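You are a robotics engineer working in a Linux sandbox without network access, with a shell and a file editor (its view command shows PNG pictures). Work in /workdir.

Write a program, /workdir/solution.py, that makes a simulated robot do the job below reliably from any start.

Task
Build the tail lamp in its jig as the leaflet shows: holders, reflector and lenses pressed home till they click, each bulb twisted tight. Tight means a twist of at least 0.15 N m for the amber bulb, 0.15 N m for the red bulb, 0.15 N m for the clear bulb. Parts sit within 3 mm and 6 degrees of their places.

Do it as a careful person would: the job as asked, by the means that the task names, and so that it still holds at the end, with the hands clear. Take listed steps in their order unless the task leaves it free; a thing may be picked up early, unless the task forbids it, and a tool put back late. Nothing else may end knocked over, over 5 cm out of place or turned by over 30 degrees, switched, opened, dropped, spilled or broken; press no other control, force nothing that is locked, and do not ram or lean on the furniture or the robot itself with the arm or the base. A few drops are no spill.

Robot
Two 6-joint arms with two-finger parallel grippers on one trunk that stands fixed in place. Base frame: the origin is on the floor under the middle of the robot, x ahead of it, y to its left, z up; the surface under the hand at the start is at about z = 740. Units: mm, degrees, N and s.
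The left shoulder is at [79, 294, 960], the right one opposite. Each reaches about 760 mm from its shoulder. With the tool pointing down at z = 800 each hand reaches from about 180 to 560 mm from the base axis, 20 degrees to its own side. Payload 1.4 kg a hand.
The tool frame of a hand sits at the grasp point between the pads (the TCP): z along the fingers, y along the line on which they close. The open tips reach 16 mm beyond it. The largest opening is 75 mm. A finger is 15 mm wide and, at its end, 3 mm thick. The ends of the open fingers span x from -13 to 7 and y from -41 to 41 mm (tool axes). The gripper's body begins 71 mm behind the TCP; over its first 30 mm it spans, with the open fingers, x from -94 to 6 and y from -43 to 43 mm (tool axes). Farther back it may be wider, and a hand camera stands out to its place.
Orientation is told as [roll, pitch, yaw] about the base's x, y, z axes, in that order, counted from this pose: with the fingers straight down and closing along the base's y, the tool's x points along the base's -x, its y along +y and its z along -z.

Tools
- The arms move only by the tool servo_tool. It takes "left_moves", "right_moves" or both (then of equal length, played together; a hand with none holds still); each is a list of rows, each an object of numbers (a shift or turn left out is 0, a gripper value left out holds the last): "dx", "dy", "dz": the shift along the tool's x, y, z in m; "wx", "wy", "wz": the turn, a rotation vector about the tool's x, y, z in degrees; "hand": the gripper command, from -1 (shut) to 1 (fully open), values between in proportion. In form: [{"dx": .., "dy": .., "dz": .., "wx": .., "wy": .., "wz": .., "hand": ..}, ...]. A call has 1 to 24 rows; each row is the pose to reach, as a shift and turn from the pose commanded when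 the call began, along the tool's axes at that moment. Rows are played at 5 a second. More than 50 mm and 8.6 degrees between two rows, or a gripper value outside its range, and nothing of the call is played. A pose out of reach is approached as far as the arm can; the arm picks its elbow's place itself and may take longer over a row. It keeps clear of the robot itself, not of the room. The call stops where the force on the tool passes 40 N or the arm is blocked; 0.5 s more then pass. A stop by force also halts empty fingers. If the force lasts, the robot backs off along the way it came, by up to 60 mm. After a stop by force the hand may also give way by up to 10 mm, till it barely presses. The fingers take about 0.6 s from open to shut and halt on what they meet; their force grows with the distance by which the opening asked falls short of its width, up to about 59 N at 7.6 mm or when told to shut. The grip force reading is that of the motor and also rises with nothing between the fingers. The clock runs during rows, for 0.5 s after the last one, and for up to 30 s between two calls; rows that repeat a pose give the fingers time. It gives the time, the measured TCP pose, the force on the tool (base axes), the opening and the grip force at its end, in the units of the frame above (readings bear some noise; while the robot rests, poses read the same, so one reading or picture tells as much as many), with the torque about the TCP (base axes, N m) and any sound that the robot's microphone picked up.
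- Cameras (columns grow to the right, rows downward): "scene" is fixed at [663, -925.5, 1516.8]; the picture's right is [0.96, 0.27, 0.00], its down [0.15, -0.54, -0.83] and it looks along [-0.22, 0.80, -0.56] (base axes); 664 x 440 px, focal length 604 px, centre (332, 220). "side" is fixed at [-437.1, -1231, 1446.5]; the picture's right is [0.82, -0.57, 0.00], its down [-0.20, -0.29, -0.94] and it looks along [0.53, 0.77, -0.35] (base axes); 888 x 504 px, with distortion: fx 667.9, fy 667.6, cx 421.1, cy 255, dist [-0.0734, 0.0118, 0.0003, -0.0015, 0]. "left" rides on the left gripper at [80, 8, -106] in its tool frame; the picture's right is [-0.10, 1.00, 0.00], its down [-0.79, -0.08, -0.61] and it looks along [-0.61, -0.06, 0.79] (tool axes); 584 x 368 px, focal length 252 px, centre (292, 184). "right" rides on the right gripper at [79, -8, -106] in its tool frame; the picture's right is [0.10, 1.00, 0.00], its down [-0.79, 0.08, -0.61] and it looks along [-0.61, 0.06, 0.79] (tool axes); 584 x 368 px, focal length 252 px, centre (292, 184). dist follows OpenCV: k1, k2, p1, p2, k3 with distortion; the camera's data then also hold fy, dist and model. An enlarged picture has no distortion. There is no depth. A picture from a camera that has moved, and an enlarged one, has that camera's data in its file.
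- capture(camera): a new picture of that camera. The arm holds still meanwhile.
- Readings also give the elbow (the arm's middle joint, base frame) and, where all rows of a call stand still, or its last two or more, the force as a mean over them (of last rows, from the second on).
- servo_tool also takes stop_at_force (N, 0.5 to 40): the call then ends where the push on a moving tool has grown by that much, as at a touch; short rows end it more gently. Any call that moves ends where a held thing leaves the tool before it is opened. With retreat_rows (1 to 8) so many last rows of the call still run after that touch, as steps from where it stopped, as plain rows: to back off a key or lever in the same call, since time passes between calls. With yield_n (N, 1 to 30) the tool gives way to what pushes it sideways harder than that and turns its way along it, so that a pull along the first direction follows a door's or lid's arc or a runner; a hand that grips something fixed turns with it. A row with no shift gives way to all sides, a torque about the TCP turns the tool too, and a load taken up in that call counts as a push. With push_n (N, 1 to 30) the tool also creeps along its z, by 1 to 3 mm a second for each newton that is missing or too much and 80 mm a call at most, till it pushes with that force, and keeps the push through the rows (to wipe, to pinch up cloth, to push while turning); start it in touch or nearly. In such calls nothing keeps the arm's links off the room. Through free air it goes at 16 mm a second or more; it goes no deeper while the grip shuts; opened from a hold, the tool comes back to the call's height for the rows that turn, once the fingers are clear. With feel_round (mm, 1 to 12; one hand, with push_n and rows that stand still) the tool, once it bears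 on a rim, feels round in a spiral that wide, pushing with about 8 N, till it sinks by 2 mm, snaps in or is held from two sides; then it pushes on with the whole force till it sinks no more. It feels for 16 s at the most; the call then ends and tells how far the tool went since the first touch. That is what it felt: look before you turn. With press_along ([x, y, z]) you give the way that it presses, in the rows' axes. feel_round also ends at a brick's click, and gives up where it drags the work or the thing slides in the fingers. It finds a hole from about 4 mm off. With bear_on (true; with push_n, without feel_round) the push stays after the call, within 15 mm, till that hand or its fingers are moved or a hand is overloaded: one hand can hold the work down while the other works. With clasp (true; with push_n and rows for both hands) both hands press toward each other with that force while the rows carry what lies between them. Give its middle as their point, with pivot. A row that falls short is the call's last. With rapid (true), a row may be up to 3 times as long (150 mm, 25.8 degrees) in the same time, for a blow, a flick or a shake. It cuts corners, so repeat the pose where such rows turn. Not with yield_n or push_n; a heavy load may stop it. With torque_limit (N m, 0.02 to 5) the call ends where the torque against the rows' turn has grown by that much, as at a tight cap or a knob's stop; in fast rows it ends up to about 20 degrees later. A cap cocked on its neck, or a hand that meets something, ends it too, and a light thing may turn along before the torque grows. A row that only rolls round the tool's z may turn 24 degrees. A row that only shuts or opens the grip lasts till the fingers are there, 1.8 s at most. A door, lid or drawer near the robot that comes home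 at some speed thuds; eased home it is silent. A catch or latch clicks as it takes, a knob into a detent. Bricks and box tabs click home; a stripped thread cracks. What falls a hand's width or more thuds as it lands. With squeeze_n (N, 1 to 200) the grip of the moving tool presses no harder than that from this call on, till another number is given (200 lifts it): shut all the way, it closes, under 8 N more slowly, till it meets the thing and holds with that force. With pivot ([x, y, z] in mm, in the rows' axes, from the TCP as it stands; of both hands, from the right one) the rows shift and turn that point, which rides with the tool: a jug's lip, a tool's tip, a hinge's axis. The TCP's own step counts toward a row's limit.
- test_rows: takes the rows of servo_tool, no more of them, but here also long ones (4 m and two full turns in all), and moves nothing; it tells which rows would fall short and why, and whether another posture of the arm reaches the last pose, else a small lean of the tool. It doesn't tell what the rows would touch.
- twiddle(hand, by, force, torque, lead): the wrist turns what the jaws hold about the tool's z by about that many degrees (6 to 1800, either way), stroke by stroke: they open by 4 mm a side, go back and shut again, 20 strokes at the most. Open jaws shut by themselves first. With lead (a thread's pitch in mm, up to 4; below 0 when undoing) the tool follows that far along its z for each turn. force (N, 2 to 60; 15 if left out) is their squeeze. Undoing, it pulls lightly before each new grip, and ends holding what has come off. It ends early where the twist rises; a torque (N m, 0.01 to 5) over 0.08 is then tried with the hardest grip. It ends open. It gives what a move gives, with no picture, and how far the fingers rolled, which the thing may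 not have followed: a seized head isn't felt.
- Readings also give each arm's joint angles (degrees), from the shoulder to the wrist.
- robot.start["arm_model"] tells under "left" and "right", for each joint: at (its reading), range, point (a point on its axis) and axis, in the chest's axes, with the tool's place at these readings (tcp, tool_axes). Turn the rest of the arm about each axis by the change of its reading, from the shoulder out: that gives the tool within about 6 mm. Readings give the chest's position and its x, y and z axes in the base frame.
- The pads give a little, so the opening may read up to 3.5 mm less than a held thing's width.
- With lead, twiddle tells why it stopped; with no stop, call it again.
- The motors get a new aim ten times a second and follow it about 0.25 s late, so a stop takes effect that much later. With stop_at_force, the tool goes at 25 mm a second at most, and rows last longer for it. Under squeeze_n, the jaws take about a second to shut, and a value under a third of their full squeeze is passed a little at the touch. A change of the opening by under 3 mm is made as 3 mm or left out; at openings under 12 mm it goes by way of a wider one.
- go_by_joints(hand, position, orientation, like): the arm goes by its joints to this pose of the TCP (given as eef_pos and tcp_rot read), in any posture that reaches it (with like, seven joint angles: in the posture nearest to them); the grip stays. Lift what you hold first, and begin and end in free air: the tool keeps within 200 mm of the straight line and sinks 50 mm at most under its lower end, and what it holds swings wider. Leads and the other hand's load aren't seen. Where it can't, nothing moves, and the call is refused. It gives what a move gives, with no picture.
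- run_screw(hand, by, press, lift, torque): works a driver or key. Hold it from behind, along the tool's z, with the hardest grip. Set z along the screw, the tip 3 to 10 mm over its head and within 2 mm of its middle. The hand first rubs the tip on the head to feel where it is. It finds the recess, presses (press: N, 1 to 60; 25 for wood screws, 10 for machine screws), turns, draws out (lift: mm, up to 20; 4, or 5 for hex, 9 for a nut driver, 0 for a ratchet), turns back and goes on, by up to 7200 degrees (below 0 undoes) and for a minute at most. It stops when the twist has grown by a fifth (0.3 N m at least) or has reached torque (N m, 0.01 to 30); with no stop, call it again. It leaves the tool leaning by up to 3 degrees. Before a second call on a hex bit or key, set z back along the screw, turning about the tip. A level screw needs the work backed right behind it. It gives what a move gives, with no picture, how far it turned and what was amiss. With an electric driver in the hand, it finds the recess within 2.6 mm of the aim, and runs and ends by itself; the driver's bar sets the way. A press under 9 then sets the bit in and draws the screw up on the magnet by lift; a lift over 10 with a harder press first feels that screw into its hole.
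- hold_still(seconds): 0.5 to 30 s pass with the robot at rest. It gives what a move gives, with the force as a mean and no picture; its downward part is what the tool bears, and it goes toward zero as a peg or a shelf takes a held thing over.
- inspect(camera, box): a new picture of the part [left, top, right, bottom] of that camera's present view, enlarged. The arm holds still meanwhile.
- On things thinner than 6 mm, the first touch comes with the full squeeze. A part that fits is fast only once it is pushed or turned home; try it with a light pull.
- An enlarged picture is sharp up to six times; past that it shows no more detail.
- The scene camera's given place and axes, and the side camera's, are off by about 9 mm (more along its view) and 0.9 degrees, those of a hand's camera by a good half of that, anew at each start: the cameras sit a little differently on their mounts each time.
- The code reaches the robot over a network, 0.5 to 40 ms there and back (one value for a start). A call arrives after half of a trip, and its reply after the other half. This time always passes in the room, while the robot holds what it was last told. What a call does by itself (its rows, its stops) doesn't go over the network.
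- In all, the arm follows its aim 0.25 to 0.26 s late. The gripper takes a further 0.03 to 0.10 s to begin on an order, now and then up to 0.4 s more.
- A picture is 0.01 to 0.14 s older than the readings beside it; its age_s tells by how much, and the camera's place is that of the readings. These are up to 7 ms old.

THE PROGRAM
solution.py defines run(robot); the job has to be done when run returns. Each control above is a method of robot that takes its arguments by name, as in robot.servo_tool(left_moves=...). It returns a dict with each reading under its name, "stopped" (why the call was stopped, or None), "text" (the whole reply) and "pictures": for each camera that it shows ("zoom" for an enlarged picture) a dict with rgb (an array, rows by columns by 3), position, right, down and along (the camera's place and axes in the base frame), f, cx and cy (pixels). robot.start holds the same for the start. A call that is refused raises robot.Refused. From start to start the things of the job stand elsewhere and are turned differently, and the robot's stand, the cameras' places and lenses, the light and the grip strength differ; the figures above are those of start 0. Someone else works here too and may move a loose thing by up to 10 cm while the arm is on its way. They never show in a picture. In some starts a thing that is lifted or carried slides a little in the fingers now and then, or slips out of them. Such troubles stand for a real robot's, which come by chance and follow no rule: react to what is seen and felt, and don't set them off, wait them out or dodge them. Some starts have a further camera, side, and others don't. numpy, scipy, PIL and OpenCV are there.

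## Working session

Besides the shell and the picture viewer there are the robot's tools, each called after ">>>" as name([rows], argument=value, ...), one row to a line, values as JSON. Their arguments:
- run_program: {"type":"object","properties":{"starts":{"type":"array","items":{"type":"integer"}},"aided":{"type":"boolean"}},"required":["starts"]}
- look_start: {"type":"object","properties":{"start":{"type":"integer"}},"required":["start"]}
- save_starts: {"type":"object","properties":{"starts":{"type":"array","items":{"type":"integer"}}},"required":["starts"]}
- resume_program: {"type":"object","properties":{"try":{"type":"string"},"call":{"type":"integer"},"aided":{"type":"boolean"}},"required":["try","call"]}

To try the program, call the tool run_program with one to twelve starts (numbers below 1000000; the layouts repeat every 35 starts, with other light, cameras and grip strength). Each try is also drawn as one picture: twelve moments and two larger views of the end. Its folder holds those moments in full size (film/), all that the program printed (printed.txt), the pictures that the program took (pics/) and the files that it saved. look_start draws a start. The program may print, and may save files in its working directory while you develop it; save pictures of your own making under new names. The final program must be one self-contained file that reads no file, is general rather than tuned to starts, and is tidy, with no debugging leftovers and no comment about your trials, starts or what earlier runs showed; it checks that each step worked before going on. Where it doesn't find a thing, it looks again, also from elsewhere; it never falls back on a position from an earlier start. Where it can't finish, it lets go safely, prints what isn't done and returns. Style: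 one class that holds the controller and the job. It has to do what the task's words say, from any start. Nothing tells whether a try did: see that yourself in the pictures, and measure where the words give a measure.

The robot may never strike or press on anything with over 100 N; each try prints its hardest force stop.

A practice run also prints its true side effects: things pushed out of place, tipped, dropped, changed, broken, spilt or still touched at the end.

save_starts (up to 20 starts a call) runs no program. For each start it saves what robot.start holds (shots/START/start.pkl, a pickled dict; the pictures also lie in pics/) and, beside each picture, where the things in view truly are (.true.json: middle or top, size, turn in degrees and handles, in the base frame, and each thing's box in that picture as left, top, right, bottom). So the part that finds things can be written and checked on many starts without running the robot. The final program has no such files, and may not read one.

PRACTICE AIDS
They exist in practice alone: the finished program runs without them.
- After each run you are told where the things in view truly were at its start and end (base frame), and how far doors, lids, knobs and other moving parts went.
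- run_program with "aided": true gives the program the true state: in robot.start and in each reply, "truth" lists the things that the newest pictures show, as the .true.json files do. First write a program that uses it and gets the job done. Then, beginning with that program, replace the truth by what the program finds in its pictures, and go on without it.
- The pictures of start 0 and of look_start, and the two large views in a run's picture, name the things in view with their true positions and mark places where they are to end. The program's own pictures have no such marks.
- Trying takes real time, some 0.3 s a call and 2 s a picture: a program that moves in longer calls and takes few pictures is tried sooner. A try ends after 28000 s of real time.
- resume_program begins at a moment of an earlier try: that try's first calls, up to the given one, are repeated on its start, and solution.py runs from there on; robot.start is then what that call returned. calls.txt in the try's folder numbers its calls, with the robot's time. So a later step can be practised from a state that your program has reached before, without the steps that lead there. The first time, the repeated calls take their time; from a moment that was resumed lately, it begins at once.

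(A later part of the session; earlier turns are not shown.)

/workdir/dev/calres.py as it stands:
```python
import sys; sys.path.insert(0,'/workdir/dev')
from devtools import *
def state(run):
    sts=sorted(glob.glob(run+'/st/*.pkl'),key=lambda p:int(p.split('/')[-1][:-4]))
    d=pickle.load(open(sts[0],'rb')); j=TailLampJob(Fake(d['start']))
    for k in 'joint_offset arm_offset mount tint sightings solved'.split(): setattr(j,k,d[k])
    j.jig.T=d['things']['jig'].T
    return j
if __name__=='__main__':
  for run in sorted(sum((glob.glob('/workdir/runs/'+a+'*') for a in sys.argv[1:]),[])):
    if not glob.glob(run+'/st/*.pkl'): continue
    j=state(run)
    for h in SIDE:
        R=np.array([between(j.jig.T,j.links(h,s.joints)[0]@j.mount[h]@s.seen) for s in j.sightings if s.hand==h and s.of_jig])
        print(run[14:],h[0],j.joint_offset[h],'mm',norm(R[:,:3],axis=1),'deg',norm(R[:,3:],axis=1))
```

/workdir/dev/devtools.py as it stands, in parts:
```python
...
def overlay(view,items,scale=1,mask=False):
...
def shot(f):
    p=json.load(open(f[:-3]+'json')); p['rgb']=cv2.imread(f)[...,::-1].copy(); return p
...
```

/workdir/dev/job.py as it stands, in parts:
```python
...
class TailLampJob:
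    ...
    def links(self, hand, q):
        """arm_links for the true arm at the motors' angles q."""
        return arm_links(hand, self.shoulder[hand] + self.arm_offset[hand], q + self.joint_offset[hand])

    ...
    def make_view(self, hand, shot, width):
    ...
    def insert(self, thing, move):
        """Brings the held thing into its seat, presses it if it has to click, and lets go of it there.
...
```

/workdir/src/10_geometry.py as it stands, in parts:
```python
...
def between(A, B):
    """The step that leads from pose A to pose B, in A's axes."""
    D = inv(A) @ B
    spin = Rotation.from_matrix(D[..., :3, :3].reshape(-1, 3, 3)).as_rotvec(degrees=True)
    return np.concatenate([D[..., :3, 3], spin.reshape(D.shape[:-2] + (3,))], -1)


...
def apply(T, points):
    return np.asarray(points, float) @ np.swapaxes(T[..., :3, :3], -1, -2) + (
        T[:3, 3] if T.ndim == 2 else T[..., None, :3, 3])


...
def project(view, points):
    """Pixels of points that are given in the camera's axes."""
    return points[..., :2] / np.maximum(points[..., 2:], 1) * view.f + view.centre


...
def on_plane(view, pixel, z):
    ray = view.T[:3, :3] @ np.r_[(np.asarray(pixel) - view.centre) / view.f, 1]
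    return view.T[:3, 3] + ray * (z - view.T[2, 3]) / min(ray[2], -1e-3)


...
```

```bash
cd /workdir && python3 - <<'E'
import sys; sys.path.insert(0,'dev')
from calres import *
j=state('/workdir/runs/031_start8'); h='left'
fs=sorted(glob.glob('runs/035_start8/pics/*left.png')); print(fs[:10])
for group in (fs[1:5],fs[5:9]):
  vs=[j.make_view(h,shot(f),75.) for f in group]
  ref=vs[-1]; g=lambda v:cv2.cvtColor(v.rgb,cv2.COLOR_RGB2GRAY)
  sift=cv2.SIFT_create(contrastThreshold=.01); m=(~ref.mask).astype(np.uint8); k0,d0=sift.detectAndCompute(g(ref),m)
  for v in vs[:-1]:
    k1,d1=sift.detectAndCompute(g(v),m); M=[a for a,b in cv2.BFMatcher().knnMatch(d0,d1,k=2) if a.distance<.7*b.distance]
    u0=np.array([k0[a.queryIdx].pt for a in M]); u1=np.array([k1[a.trainIdx].pt for a in M]); P=np.array([on_plane(ref,u,750) for u in u0])
    ok=(P[:,0]<600)&(norm(P-ref.T[:3,3],axis=1)<700); P,u1=P[ok],u1[ok]
    for idx in ([0],[1],[2],[3],[4],[1,2],[1,2,3]):
        def res(d):
            q=v.joints.copy(); q[idx]+=d; return (project(v,apply(inv(j.links(h,q)[0]@j.mount[h]),P))-u1).ravel()
        r=least_squares(res,np.zeros(len(idx)),loss='soft_l1'); print(idx,r.x,round(np.median(np.abs(res(r.x))),1),end=' | ')
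    print(len(P))
E
```

```text
['runs/035_start8/pics/000_left.png', 'runs/035_start8/pics/005_left.png', 'runs/035_start8/pics/006_left.png', 'runs/035_start8/pics/007_left.png', 'runs/035_start8/pics/008_left.png', 'runs/035_start8/pics/010_left.png', 'runs/035_start8/pics/011_left.png', 'runs/035_start8/pics/012_left.png', 'runs/035_start8/pics/013_left.png', 'runs/035_start8/pics/018_left.png']
[0] [-0.6] 29.2 | [1] [-4.8] 4.5 | [2] [-5.3] 0.6 | [3] [-6.3] 4.1 | [4] [0.9] 32.7 | [1, 2] [ 0.3 -5.6] 0.5 | [1, 2, 3] [  4.2 -13.6   4.2] 0.4 | 61
[0] [-0.3] 15.2 | [1] [-2.5] 2.5 | [2] [-2.8] 0.5 | [3] [-3.3] 2.3 | [4] [0.4] 16.3 | [1, 2] [ 0.2 -3. ] 0.4 | [1, 2, 3] [  5.4 -13.7   5.7] 0.4 | 82
[0] [-0.] 0.9 | [1] [-0.2] 0.4 | [2] [-0.2] 0.3 | [3] [-0.2] 0.4 | [4] [-0.] 0.9 | [1, 2] [-0.  -0.2] 0.3 | [1, 2, 3] [ 1.4 -3.1  1.6] 0.3 | 103
[0] [0.5] 20.8 | [1] [4.4] 4.4 | [2] [4.3] 0.7 | [3] [6.5] 2.4 | [4] [-0.7] 23.5 | [1, 2] [0.1 4.3] 0.6 | [1, 2, 3] [-0.4  5.2 -0.8] 0.7 | 67
[0] [0.2] 11.0 | [1] [1.9] 2.4 | [2] [1.8] 0.4 | [3] [2.6] 1.5 | [4] [-0.3] 11.5 | [1, 2] [-0.   1.8] 0.4 | [1, 2, 3] [-0.5  2.7 -0.7] 0.4 | 82
[0] [-0.] 0.1 | [1] [-0.] 0.1 | [2] [-0.] 0.1 | [3] [-0.] 0.1 | [4] [-0.] 0.1 | [1, 2] [ 0. -0.] 0.1 | [1, 2, 3] [-0.  0. -0.] 0.1 | 143
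```

```bash
cd /workdir && python3 - <<'E'
import sys; sys.path.insert(0,'dev')
from calres import *
j=state('/workdir/runs/031_start8'); h='left'; ims=[]
S=[s for s in j.sightings if s.hand==h and s.of_jig]
for f in sorted(glob.glob('runs/031_start8/pics/0[5-8]*left.png')):
    v=j.make_view(h,shot(f),0.)
    for s in S:
        if np.abs(s.joints-v.joints).max()<.1 and norm(between(j.jig.T,v.T@s.seen)[:3])>5:
            print(f); ims.append(np.vstack([overlay(v,[(j.jig.shape,v.T@s.seen)],1.1),overlay(v,[(j.jig.shape,j.jig.T)],1.1)]))
cv2.imwrite('/tmp/m.png',np.hstack(ims))
E
```

```text
runs/031_start8/pics/059_left.png
runs/031_start8/pics/073_left.png
runs/031_start8/pics/076_left.png
```

View /tmp/m.png

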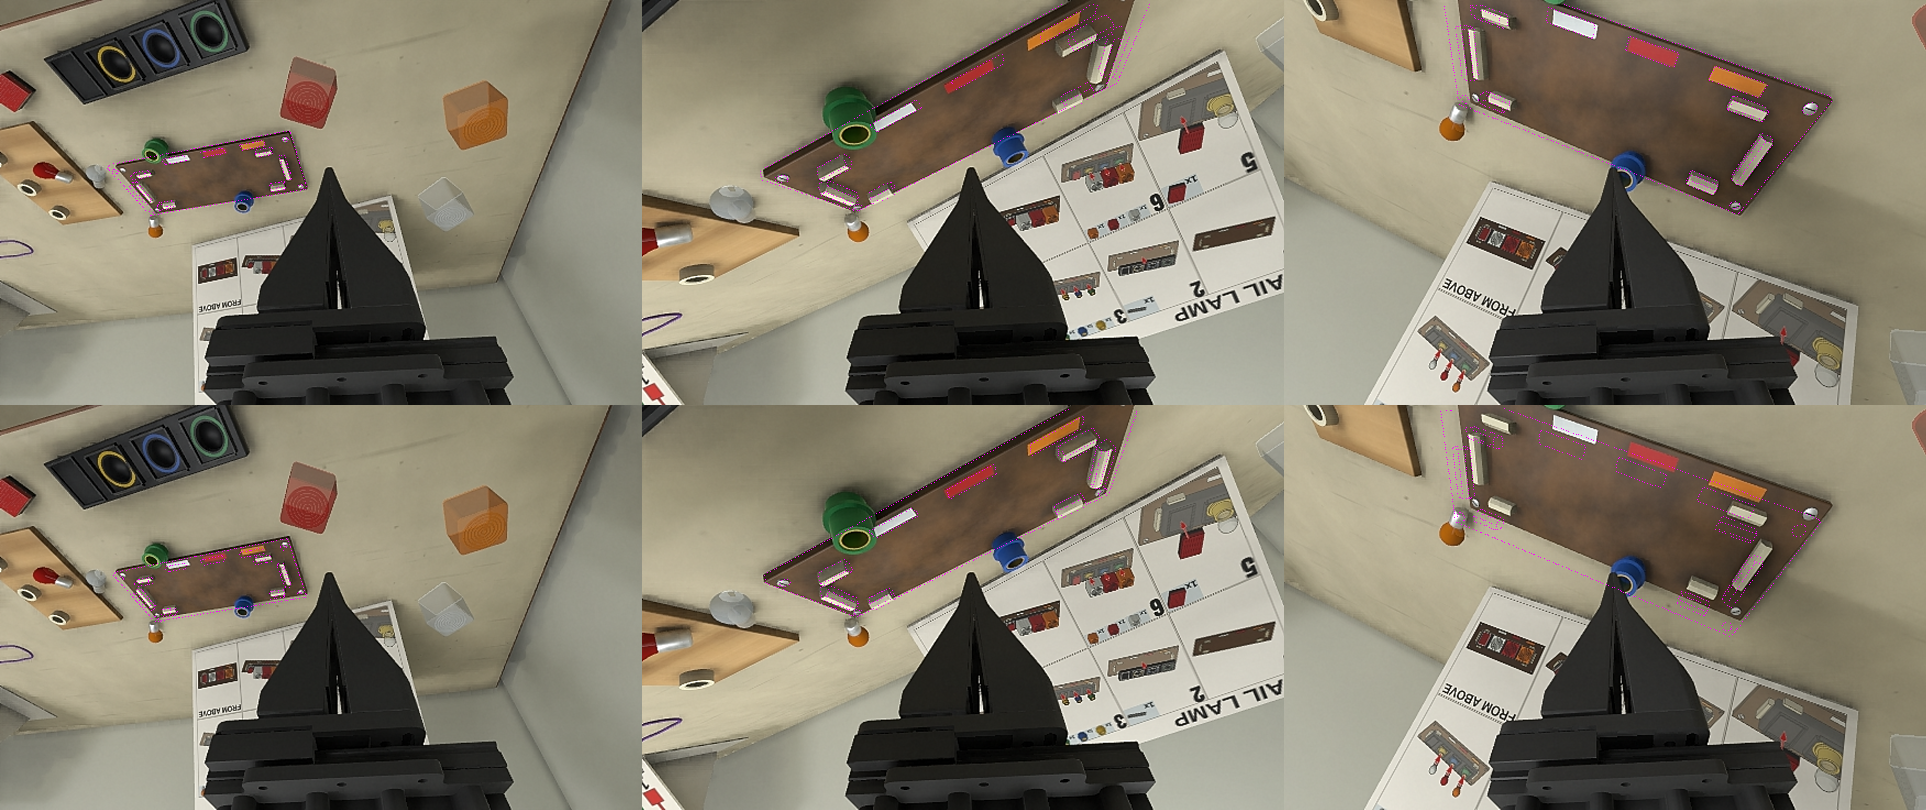

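```bash
cd /workdir; ls; wc -l src/*.py; ls dev; cat dev/build.py; cat dev/full.py
```

```text
dev
pics
runs
shots
solution.py
src
src_bak1
src_bak2
src_bak3
start0
  478 src/10_geometry.py
  134 src/15_things.py
  192 src/20_arms.py
  238 src/30_sight.py
  105 src/40_room.py
  113 src/45_plan.py
  131 src/50_survey.py
  189 src/60_handling.py
  184 src/70_seating.py
  101 src/80_job.py
 1865 total
__pycache__
abscal.py
abscal2.py
build.py
calres.py
casev.py
colstat.py
devtools.py
ed.py
evalclose.py
evalfind.py
evalline.py
evalplan.py
fingercal.py
fr.py
fr2.py
fr3.py
fr4.py
full.py
geo.py
harness.py
jigcal.py
jigs.pkl
job.py
kfit.py
kin.py
list.py
log.txt
mont.py
partcal.py
res.py
res.sh
shapefit.py
showcase.py
sm.sh
steps.py
truej.py
import glob
src=''.join(open(f).read() for f in sorted(glob.glob('/workdir/src/*.py')))
open('/workdir/dev/job.py','w').write(src)
import sys
sys.path.insert(0,'/workdir/dev')
from harness import *
def run(robot):
    Dev(robot).run()
```

```bash
cd /workdir; cat src/00*.py 2>/dev/null; cat src/10_geometry.py
```

```text
"""Builds the tail lamp in its jig: housing, holders, bulbs, reflector, lenses.

Each arm first calibrates itself by looking at the jig.  Parts are found by colour and outline
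with the hand cameras, carried with grasps that a small planner picks (by way of the bench where
one grasp will not do), and every step is checked by sound, feel and sight.
Units are mm, degrees and N.  Poses are 4 x 4 matrices in the robot's base frame.
"""
from itertools import chain, islice, tee
from types import SimpleNamespace as Record

import cv2
import numpy as np
from scipy.spatial import ConvexHull
from scipy.spatial.transform import Rotation

inv, norm = np.linalg.inv, np.linalg.norm


# ---------------------------------------------------------------- rigid motions

def pose(place=(0, 0, 0), axes=np.eye(3)):
    place, axes = np.asarray(place, float), np.asarray(axes, float)
    T = np.zeros(np.broadcast_shapes(place.shape[:-1], axes.shape[:-2]) + (4, 4))
    T[..., :3, :3], T[..., :3, 3], T[..., 3, 3] = axes, place, 1
    return T


def shift(x=0, y=0, z=0):
    return pose((x, y, z))


def about(axis, degrees):
    """Rotation matrices about x, y or z (0, 1, 2)."""
    angle = np.radians(degrees)
    R = np.zeros(np.shape(angle) + (3, 3))
    i, j = (axis + 1) % 3, (axis + 2) % 3
    R[..., axis, axis] = 1
    R[..., i, i] = R[..., j, j] = np.cos(angle)
    R[..., j, i], R[..., i, j] = np.sin(angle), -np.sin(angle)
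    return R


def turn(axis, degrees):
    return pose(axes=about(axis, degrees))


def step(d):
    """The pose for a shift d[:3] and a rotation vector d[3:]."""
    d = np.asarray(d, float)
    axes = Rotation.from_rotvec(d[..., 3:].reshape(-1, 3), degrees=True).as_matrix()
    return pose(d[..., :3], axes.reshape(d.shape[:-1] + (3, 3)))


def between(A, B):
    """The step that leads from pose A to pose B, in A's axes."""
    D = inv(A) @ B
    spin = Rotation.from_matrix(D[..., :3, :3].reshape(-1, 3, 3)).as_rotvec(degrees=True)
    return np.concatenate([D[..., :3, 3], spin.reshape(D.shape[:-2] + (3,))], -1)


def subdivide(start, poses, stride, angle):
    """The poses with as many more between them as keep each step within a stride and an angle."""
    out = []
    for A, B in zip([start, *poses], poses):
        d = between(A, B)
        n = max(1, int(np.ceil(max(norm(d[:3]) / stride, norm(d[3:]) / angle))))
        out += [A @ step(d * k / n) for k in range(1, n + 1)]
    return out


def carried(T, point=(0, 0, 0)):
    """The matrix that turns a small step of a frame's child T into the same step of the frame."""
    R, (x, y, z) = T[:3, :3], T[:3, 3] - point
    lever = np.radians([[0, -z, y], [z, 0, -x], [-y, x, 0]])
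    return np.block([[R, lever @ R], [np.zeros((3, 3)), R]])


def apply(T, points):
    return np.asarray(points, float) @ np.swapaxes(T[..., :3, :3], -1, -2) + (
        T[:3, 3] if T.ndim == 2 else T[..., None, :3, 3])


def unit(v):
    return np.asarray(v, float) / np.maximum(norm(v, axis=-1, keepdims=True), 1e-9)


def angle_between(a, b):
    return np.degrees(np.arccos(np.clip((unit(a) * unit(b)).sum(-1), -1, 1)))


def ramp(value, zero, one):
    return np.clip((value - zero) / (one - zero), 0, 1)


# ---------------------------------------------------------------- shapes
# A shape is a set of convex solids with sample points along their edges.  A row of `edges` holds
# the point, the tangent, the normals of both faces, the outward direction, the colour step that
# is expected toward the inside (zero: any) and 0, 1 or 2 for outline only, crease or paint.

ANY, BRIGHT, DARK = (0, 0, 0), (.33, .33, .33), (-.33, -.33, -.33)
CUE = {"green": (-.7, 1, -.3), "blue": (-.7, -.2, .9), "yellow": (.45, .45, -.9),
       "amber": (.8, 0, -.8), "red": (.8, -.5, -.3), "clear": (-1, -.2, 1.3), "white": BRIGHT}


def ring(radius, z, x=0, y=0, n=40):
    a = np.arange(n) * 2 * np.pi / n
    return np.c_[x + radius * np.cos(a), y + radius * np.sin(a), np.full(n, z)]


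def rect(half_x, half_y, z, x=0, y=0, radius=0):
    corners = []
    for k, (sx, sy) in enumerate(((1, 1), (-1, 1), (-1, -1), (1, -1))):
        for a in np.radians(90 * k + np.array([0, 30, 60, 90] if radius else [0])):
            corners.append((x + sx * (half_x - radius) + radius * np.cos(a),
                            y + sy * (half_y - radius) + radius * np.sin(a), z))
    return np.array(corners)


def edge_rows(a, b, gap, normals, outward, cue, kind):
    n = max(1, round(norm(b - a) / gap))
    points = a + (b - a) * (np.arange(n)[:, None] + .5) / n
    return np.c_[points, np.tile(np.r_[unit(b - a), normals, outward, cue, kind], (n, 1))]


def solid(outlines, colour=None, cue=ANY, creases=False, gap=2.):
    corners = np.vstack(outlines)
    hull = ConvexHull(corners)
    normals, rows = hull.equations[:, :3], []
    for f, neighbours in enumerate(hull.neighbors):
        for k, g in enumerate(neighbours):
            flat = normals[f] @ normals[g]
            if g > f and flat < .9998:
                a, b = corners[np.delete(hull.simplices[f], k)]
                rows.append(edge_rows(a, b, gap, np.r_[normals[f], normals[g]],
                                      unit(normals[f] + normals[g]), cue, creases and flat < .85))
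    body = Record(corners=corners, planes=np.unique(hull.equations.round(4), axis=0), colour=colour)
    return Record(edges=np.vstack(rows), solids=[body], patches=[body])


def paint(outline, colour=None, cue=ANY, gap=2., up=(0, 0, 1)):
    rows = [edge_rows(a, b, gap, np.r_[up, up], np.cross(unit(b - a), (0, 0, 1)), cue, 2)
            for a, b in zip(outline, np.roll(outline, -1, 0))]
    patches = [Record(corners=outline, colour=colour)] if colour else []
    return Record(edges=np.vstack(rows), solids=[], patches=patches)


def join(*shapes):
    return Record(edges=np.vstack([s.edges for s in shapes]),
                  solids=[b for s in shapes for b in s.solids],
                  patches=[b for s in shapes for b in s.patches])


def moved(shape, T):
    """A shape's edges and solids in the axes in which it lies at T."""
    E, R = shape.edges.copy(), T[:3, :3]
    E[:, :3], E[:, 3:15] = apply(T, E[:, :3]), (E[:, 3:15].reshape(-1, 4, 3) @ R.T).reshape(-1, 12)
    solids = [Record(corners=apply(T, b.corners), planes=b.planes @ inv(T), colour=b.colour) for b in shape.solids]
    return Record(edges=E, solids=solids, patches=solids)


def hidden(eye, points, solids, margin=.3):
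    """Which points have one of the solids between them and the eye."""
    out = np.zeros(len(points), bool)
    for body in solids:
        a = body.planes[:, :3] @ eye + body.planes[:, 3] + margin
        b = points @ body.planes[:, :3].T + body.planes[:, 3] + margin
        t = a / np.where(np.abs(a - b) < 1e-9, 1e-9, a - b)
        enter = np.where((a > 0) & (b <= 0), t, 0).max(1)
        leave = np.where((a <= 0) & (b > 0), t, 1).min(1)
        out |= ~((a > 0) & (b > 0)).any(1) & (enter < leave)
    return out


# Jig and housing share their axes: x runs from the amber end to the reflector, z is up.
BENCH_Z, JIG_TOP, BOARD_TOP = 740., 8., 10.
BENCH_X, BENCH_Y = (-520., 560.), (-256., 425.)
SOCKET_X = (-86., -24., 38.)
HOLDER_COLOURS, LAMP_COLOURS = ("green", "blue", "yellow"), ("amber", "red", "clear")
DECK, REFLECTOR_X, BORE, THREAD = 17.3, 94., 12., 2.8
FLANGE, HOLDER_TOP, GLOBE_Z, GLOBE_R, LENS_TOP, REFLECTOR_TOP = 12., 30., 34., 12.63, 57., 13.8


def jig_shape():
    parts = [solid([rect(144.3, 54.7, z) for z in (0, -7.6)], "brown", DARK)]
    profile = ((0, 0), (6.6, 0), (10.7, 1.5))
    for a in (-1, 1):
        parts.append(solid([rect(4.05 - c, 20.1, z, a * (122.85 + c)) for z, c in profile], "pale", BRIGHT, True))
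        for b in (-1, 1):
            parts.append(solid([rect(12.05, 4.05 - c, z, a * 100.05, b * (33.75 + c)) for z, c in profile],
                               "pale", BRIGHT, True))
            parts.append(solid([ring(3.9, z, a * 136.05, b * 46.05, 12) for z in (0, 1.3)], "pale", BRIGHT))
    for x, colour in zip(SOCKET_X, ("amber", "red", "white")):
        parts.append(paint(rect(18.2, 4.7, 0, x - .1, -46.5), colour, CUE[colour]))
    return join(*parts)


def housing_shape():
    parts = [solid([rect(117.8, 28.8, z) for z in (0, DECK - .3)], "black", DARK)]
    for x, colour in zip(SOCKET_X, HOLDER_COLOURS):
        parts.append(paint(ring(19.9, DECK, x), colour, CUE[colour]))
        parts.append(paint(ring(16.75, DECK, x), "black", -np.array(CUE[colour])))
        wall = np.vstack([rect(1.7, 21.2, DECK, 22.7), rect(.95, 21.2, 23, 21.95)])
        parts += [solid([wall @ about(2, 90 * k).T + (x, 0, 0)], gap=4) for k in range(4)]
    for s in (-1, 1):
        parts.append(solid([rect(.8, 26.6, z, REFLECTOR_X + s * 17.7) for z in (DECK, 21.1)], gap=4))
        parts.append(solid([rect(16.9, .8, z, REFLECTOR_X, s * 25.8) for z in (DECK, 21.1)], gap=4))
    return join(*parts)


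def holder_shape(colour):
    cue = CUE[colour]
    return join(solid([ring(11.1, 0), ring(12.82, 1.55), ring(12.82, FLANGE)], colour, cue, gap=1),
                solid([ring(16, FLANGE), ring(16, FLANGE + 2.5)], colour, cue, gap=1),
                solid([ring(12.82, FLANGE + 2.5), ring(12.82, HOLDER_TOP)], colour, cue, True, 1),
                paint(ring(9, HOLDER_TOP - 1), gap=1), paint(ring(7.8, HOLDER_TOP - 1), "bore", DARK, 1))


def bulb_shape(colour):
    glass = ((7, 18.4), (10.2, 26), (12.05, 30), (GLOBE_R, GLOBE_Z), (12.1, 38), (10.3, 42), (7.4, 45), (1, 46.95))
    return join(solid([ring(5.9, 0), ring(7.5, 1.6), ring(7.5, 18.4)], "metal", gap=1),
                solid([ring(r, z, n=32) for r, z in glass], colour, CUE[colour], gap=1))


def lens_shape(colour):
    outlines = [rect(half, half, z, radius=4.7) for half, z in ((28, 0), (28, 55), (26.1, LENS_TOP))]
    return join(solid(outlines, colour + " glass", CUE[colour], gap=1.5),
                paint(rect(27.5, 27.5, 55.8, radius=4.7), None, CUE[colour], 3))


def reflector_shape():
    top = [rect(15 - c, 22.8 - c, z) for z, c in ((7.6, 0), (REFLECTOR_TOP - 1.5, 0), (REFLECTOR_TOP, 1.5))]
    return join(solid([rect(15, 22.8, z) for z in (0, 7.6)], "black", gap=1), solid(top, "red", CUE["red"], gap=1))


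def board_shape():
    sockets = [solid([ring(13, z, 30, y, 24) for z in (BOARD_TOP, 22)], "pale", BRIGHT) for y in (-60, 0, 60)]
    return join(solid([rect(65, 95, z) for z in (0, BOARD_TOP)], "wood", (.6, 0, -.8), gap=5), *sockets)


def leaflet_shape():
    """The leaning card; its origin is the middle of its lower edge."""
    return solid([rect(210, 1, 0), rect(210, 1, 265, 0, 186)], "white", (0, 0, .7), gap=8)


def finger_shape(width):
    """The fingers as the hand's own camera sees them, in the tool's axes."""
    sections = ((16, -4.2, 6.1, 2.95), (1.1, -17.9, 5.7, 5.85), (-11, -27, 5.8, 8), (-45, -55, 5.4, 22.5))
    parts = []
    for s in (-1, 1):
        for pair in zip(sections, sections[1:]):
            parts.append(solid([[(back, s * width / 2, z), (front, s * width / 2, z),
                                 (front, s * (width / 2 + thick), z),
                                 (max(back, front - 12), s * (width / 2 + thick), z)]
                                for z, back, front, thick in pair], cue=DARK, gap=1))
    shape = join(*parts)
    E = shape.edges
    lengthwise, outer = np.abs(E[:, 5]) > .2, np.abs(E[:, 1]) > width / 2 + 1
    shape.edges = E[(lengthwise & outer) | (E[:, 2] > 15)]
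    shape.edges[:, :3] = apply(inv(step((-.3, 0, 1.4, 0, .7, 0))), shape.edges[:, :3])
    shape.solids = []
    return shape


# ---------------------------------------------------------------- the arms

SIDE = {"left": 1, "right": -1}
DOWN = np.diag([-1., 1, -1])
UPPER_ARM, FOREARM, WRIST_DROP, WRIST_TO_TCP = 264., np.array([245., 0, 60]), 74., np.array([44., 0, 166.3])
JOINT_LOW = np.array([-100., -60, 24, -88, 2, -118])
JOINT_HIGH = np.array([100., 118, 160, 88, 178, 118])
STIFFNESS, FLEX = np.array([6.5, 6.5, 6.5, .35, .33, .3]), .14
JOINT_SPREAD, MOUNT_SPREAD = (.6, .6, 1.2, 3, 2.5, 3), (3.5, 3.5, 7, .5, .5, .5)
JOINT_PLAY = (.15, .15, .2, .7, .7, .7)
FULL_OPEN, JAW_GAP, PAD = 75., 5.5, np.array([-1.5, 0, 8])
HOVER, REGRASP, HOPELESS = 60., 5., 80.
SQUEEZE, BEARING = 50., 18.
TIGHT, WRIST_FRICTION = .15, .06
CELL, MAP_CORNER, MAP_CELLS = 2., np.array([0., -800.]), (520, 800)


def under(chart, points):
    """The values of a chart of the bench under some points."""
    cell = np.clip((points[..., :2] - MAP_CORNER) / CELL, 0, np.array(MAP_CELLS) - 1).astype(int)
    return chart[cell[..., 0], cell[..., 1]]


def arm_links(hand, shoulder, q):
    """The tool's pose, the elbow, the forearm's end and the wrist's axes at joint angles q."""
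    s = SIDE[hand]
    swing = about(2, -s * q[..., 0])
    upper = swing @ about(1, q[..., 1])
    fore = upper @ about(1, q[..., 2] - 90)
    wrist = fore @ about(1, q[..., 3] - 90)
    axes = wrist @ about(0, s * (q[..., 4] - 90)) @ about(2, s * q[..., 5]) @ DOWN
    elbow = shoulder + 20 * swing[..., 0] + UPPER_ARM * upper[..., 2]
    end = elbow + fore @ FOREARM
    return pose(end - WRIST_DROP * wrist[..., 2] + axes @ WRIST_TO_TCP, axes), elbow, end, wrist


def arm_joints(hand, shoulder, T):
    """The joint angles for tool poses T; an elbow angle of about 14 tells that it is too far."""
    s, axes = SIDE[hand], T[..., :3, :3]
    centre = T[..., :3, 3] - axes @ WRIST_TO_TCP - shoulder
    swing = np.degrees(np.arctan2(centre[..., 1], centre[..., 0]))
    M = about(2, -swing) @ axes @ DOWN
    pitch = np.arctan2(M[..., 0, 2], M[..., 2, 2])
    out = norm(centre[..., :2], axis=-1) - 20 + WRIST_DROP * np.sin(pitch)
    up = centre[..., 2] + WRIST_DROP * np.cos(pitch)
    span, fore = np.hypot(out, up), norm(FOREARM)
    lean = np.arccos(np.clip((UPPER_ARM ** 2 + span ** 2 - fore ** 2) / (2 * UPPER_ARM * span), -1, 1))
    bend = np.arccos(np.clip((span ** 2 - UPPER_ARM ** 2 - fore ** 2) / (2 * UPPER_ARM * fore), -1, 1))
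    q2 = np.degrees(np.arctan2(out, up) - lean)
    q3 = np.degrees(bend + np.arctan2(FOREARM[2], FOREARM[0]))
    return np.stack([-s * swing, q2, q3, np.degrees(pitch) - q2 - q3 + 180,
                     90 - s * np.degrees(np.arcsin(np.clip(M[..., 1, 2], -1, 1))),
                     s * np.degrees(np.arctan2(M[..., 1, 0], M[..., 1, 1]))], -1)


def friction(q):
    """By how many degrees each joint trails its command; the wrist's trails more as it bears more of the hand."""
    return np.array([.03, .26, .05, .34 + .42 * abs(np.sin(np.radians(q[1:4].sum()))), .44, .45])


def camera_mount(hand):
    s = SIDE[hand]
    axes = Rotation.from_matrix([[-.0975 * s, -.787, -.6092], [.9952, -.077 * s, -.0597 * s], [0, -.6121, .7908]])
    return pose((79.45, 7.8 * s, -107.2), axes.as_matrix())


def hand_points(width):
    """Points on the outside of the fingers, the gripper and its camera, in the tool's axes."""
    points = []
    for z, back, thick in ((16, -4.5, 3), (11, -9.5, 4), (6, -14, 5), (0, -20, 6), (-11, -33, 8), (-23, -52, 14),
                           (-35, -70, 20), (-47, -86, 25), (-60, -94, 26)):
        for x in np.linspace(back, 6.2, int((6 - back) / (8 if z > 0 else 20)) + 2):
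            points += [(x, s * (width / 2 + y), z) for s in (-1, 1) for y in (0, thick)]
    points += [(x, y, -72) for x in (-94, -60, -28, 6) for y in np.linspace(-56, 56, 8)]
    points += [(x, y, -100) for x in (-94, 6) for y in (-45, -15, 15, 45)]
    points += [(x, 0, -110) for x in (25, 40, 55)]
    cube = np.array([(x, y, z) for x in (-15, 15) for y in (-22, 0, 22) for z in (-15, 15)])
    return np.vstack([points, cube @ about(1, -37).T + (88, 0, -118)])


HAND_CORNERS = np.vstack([hand_points(0)[-12:], rect(50, 58, -66, -44), rect(50, 45, -100, -44)])


# ---------------------------------------------------------------- pictures

def project(view, points):
    """Pixels of points that are given in the camera's axes."""
    return points[..., :2] / np.maximum(points[..., 2:], 1) * view.f + view.centre


def pixels(view, T, points):
    return project(view, apply(inv(view.T) @ T, points))


def on_plane(view, pixel, z):
    ray = view.T[:3, :3] @ np.r_[(np.asarray(pixel) - view.centre) / view.f, 1]
    return view.T[:3, 3] + ray * (z - view.T[2, 3]) / min(ray[2], -1e-3)


def fill(image, outline, value=1):
    hull = cv2.convexHull((np.clip(outline, -4000, 4000) * 8).astype(np.int32))
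    cv2.fillConvexPoly(image, hull, value, cv2.LINE_8, 3)


def visible_edges(view, shape, T, mask):
    """The shape's edge samples that show when it lies at T in the camera's axes."""
    E, eye = shape.edges, inv(T)[:3, 3]
    sight = unit(eye - E[:, :3])
    facing1, facing2 = (sight * E[:, 6:9]).sum(1), (sight * E[:, 9:12]).sum(1)
    outline = (facing1 > 0) != (facing2 > 0)
    keep = outline | ((np.minimum(facing1, facing2) > .12) & (E[:, 18] > 0))
    E, outline = E[keep], outline[keep]
    X = apply(T, E[:, :3])
    u = project(view, X)
    keep = (X[:, 2] > 30) & (u > 3).all(1) & (u < view.size - 4).all(1)
    column, row = u[keep].round().astype(int).T
    keep[keep] = ~mask[row, column]
    if keep.sum() > 400:
        # Far and finely drawn edges must not outweigh near ones: one sample is kept in each small square.
        squares = (u[keep] * 90 / view.f).astype(int) @ (1, 1000)
        keep[keep] = np.isin(np.arange(len(squares)), np.unique(squares, return_index=True)[1])
    keep[keep] = ~hidden(eye, E[keep, :3] + 1.3 * E[keep, 6:9] * (E[keep, 18:] > 1), shape.solids)
    E, X, u, outline = E[keep], X[keep], u[keep], outline[keep]
    if len({body.colour for body in shape.solids}) == 1:
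        outline &= ~hidden(eye, 2 * E[:, :3] - eye, shape.solids)
    tangent = project(view, X + E[:, 3:6] @ T[:3, :3].T * .1) - u
    outward = project(view, X + E[:, 12:15] @ T[:3, :3].T * .1) - u
    normal = unit(tangent[:, ::-1] * (1, -1))
    normal *= np.where((normal * outward).sum(1) < 0, -1, 1)[:, None]
    return E[:, :3], u, normal, E[:, 15:18] * (outline | (E[:, 18] > 1))[:, None]


def edge_response(view, u, normal, cue, reach):
    """How strong a fitting edge the picture has at each pixel along the normals, out to one beyond reach."""
    line = u[:, None] + np.arange(-reach - 2, reach + 2.01)[None, :, None] * normal[:, None]
    across = (normal[:, ::-1] * (1, -1))[:, None]
    profile = sum(cv2.remap(view.smooth, (line + k * across).astype(np.float32), None, cv2.INTER_LINEAR,
                            borderMode=cv2.BORDER_REPLICATE) for k in (-1.2, 0, 1.2)) / 3
    slope = (profile[:, :-2] - profile[:, 2:]) / 2
    r = np.where(cue.any(1)[:, None], (slope * cue[:, None]).sum(2), np.sqrt((slope ** 2).mean(2)))
    return r, np.maximum(r[:, 1:-1], 0) * (r[:, 1:-1] >= r[:, :-2]) * (r[:, 1:-1] > r[:, 2:])


def nearest_edges(view, u, normal, cue, reach):
    """How far along each normal the picture has a fitting edge, and how strong it is."""
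    r, peaks = edge_response(view, u, normal, cue, reach)
    merit = np.sqrt(peaks) * np.exp(-.5 * np.linspace(-1, 1, 2 * reach + 1) ** 2)
    k, j = merit.argmax(1) + 1, np.arange(len(u))
    a, b, c = r[j, k - 1], r[j, k], r[j, k + 1]
    offset = k - 1 - reach + np.clip(.5 * (a - c) / np.minimum(a - 2 * b + c, -1e-6), -.5, .5)
    return offset, b * (merit.max(1) > 0)


def edge_motion(view, T, X, normal):
    """By how many pixels edge samples move along their normals for small steps of their shape."""
    Y = apply(T, X)
    g = np.c_[normal, -(normal * Y[:, :2]).sum(1) / Y[:, 2]] / Y[:, 2:] * view.f @ T[:3, :3]
    return np.c_[g, np.radians(np.cross(X, g))]


def sharpness(view):
    """Within how many pixels an edge is still the same edge."""
    return 2 + view.f / 700


def likely_poses(view, shape, T, cov, mask, count):
    """The poses, within the covariance round T, at which most of a shape's edges meet edges of the picture."""
    local, root, width = inv(view.T) @ T, np.linalg.cholesky(cov), sharpness(view)
    samples = visible_edges(view, shape, local, mask)
    X, u, normal, cue = (a[::len(a) // 250 + 1] for a in samples)
    if len(X) < 15:
        return []
    J = edge_motion(view, local, X, normal) @ root
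    _, sizes, modes = np.linalg.svd(J / np.sqrt(len(X)), full_matrices=False)
    ticks = [np.arange(-n, n + 1) * 3.2 / max(n, 1) for n in np.minimum(4 * sizes[:3] / width, 16).astype(int)]
    Z = np.stack(np.meshgrid(*ticks), -1).reshape(-1, 3) @ modes[:3]
    Z = Z[norm(Z, axis=1) < 3.6]
    offsets = np.clip(Z @ J.T, -150, 150).round().astype(int)
    reach = np.abs(offsets).max() + 4
    trust = ramp(edge_response(view, u, normal, cue, reach)[1], .7, 5)
    near = np.maximum.reduce([np.roll(trust, k, 1) * np.exp(-(k / width) ** 2) for k in range(-4, 5)])
    merit = 2 * near[np.arange(len(X)), offsets + reach].mean(1) - (Z ** 2).sum(1) / 60
    poses = []
    while len(poses) < count and np.isfinite(merit.max()):
        k = merit.argmax()
        poses.append(T @ step(root @ Z[k]))
        merit[((offsets - offsets[k]) ** 2).mean(1) < (1.5 * width) ** 2] = -np.inf
    return poses


def fit_edges(view, shape, T, cov, reach, mask, start=None):
    """Moves a shape, expected at T with covariance cov, onto the picture's edges.

    Gives its pose, the picture's information about it and the share of its edges that were found."""
    expected = inv(view.T) @ T
    T, stiffness = expected if start is None else inv(view.T) @ start, inv(cov)
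    finest = sharpness(view)
    for reach in np.geomspace(max(reach, finest), finest, 5 if reach > 2.5 * finest else 3).round().astype(int):
        X, u, normal, cue = visible_edges(view, shape, T, mask)
        if len(X) < 15:
            return None
        offset, strength = nearest_edges(view, u, normal, cue, reach)
        target, trust = u + offset[:, None] * normal, ramp(strength, .7, 3.5)
        # Neighbouring samples share their errors, so many of them count as no more than sixty.
        share = min(1., 60 / len(X)) / (.3 + view.f / 2500) ** 2
        for scale in reach / np.array([1.5, 2, 2.5, 2.5]):
            miss = ((target - project(view, apply(T, X))) * normal).sum(1)
            J = edge_motion(view, T, X, normal)
            weight = share * trust / (1 + (miss / scale) ** 2) ** 2
            information = J.T @ (J * weight[:, None])
            T = T @ step(np.linalg.solve(information + stiffness,
                                         J.T @ (weight * miss) + stiffness @ between(T, expected)))
    found, off = (np.abs(miss) < finest * .55) & (trust > .15), between(expected, T)
    return Record(T=view.T @ T, information=information, found=found.mean(), count=len(X), points=X, hits=found,
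                  merit=2 * found.mean() - off @ stiffness @ off / 60)
```

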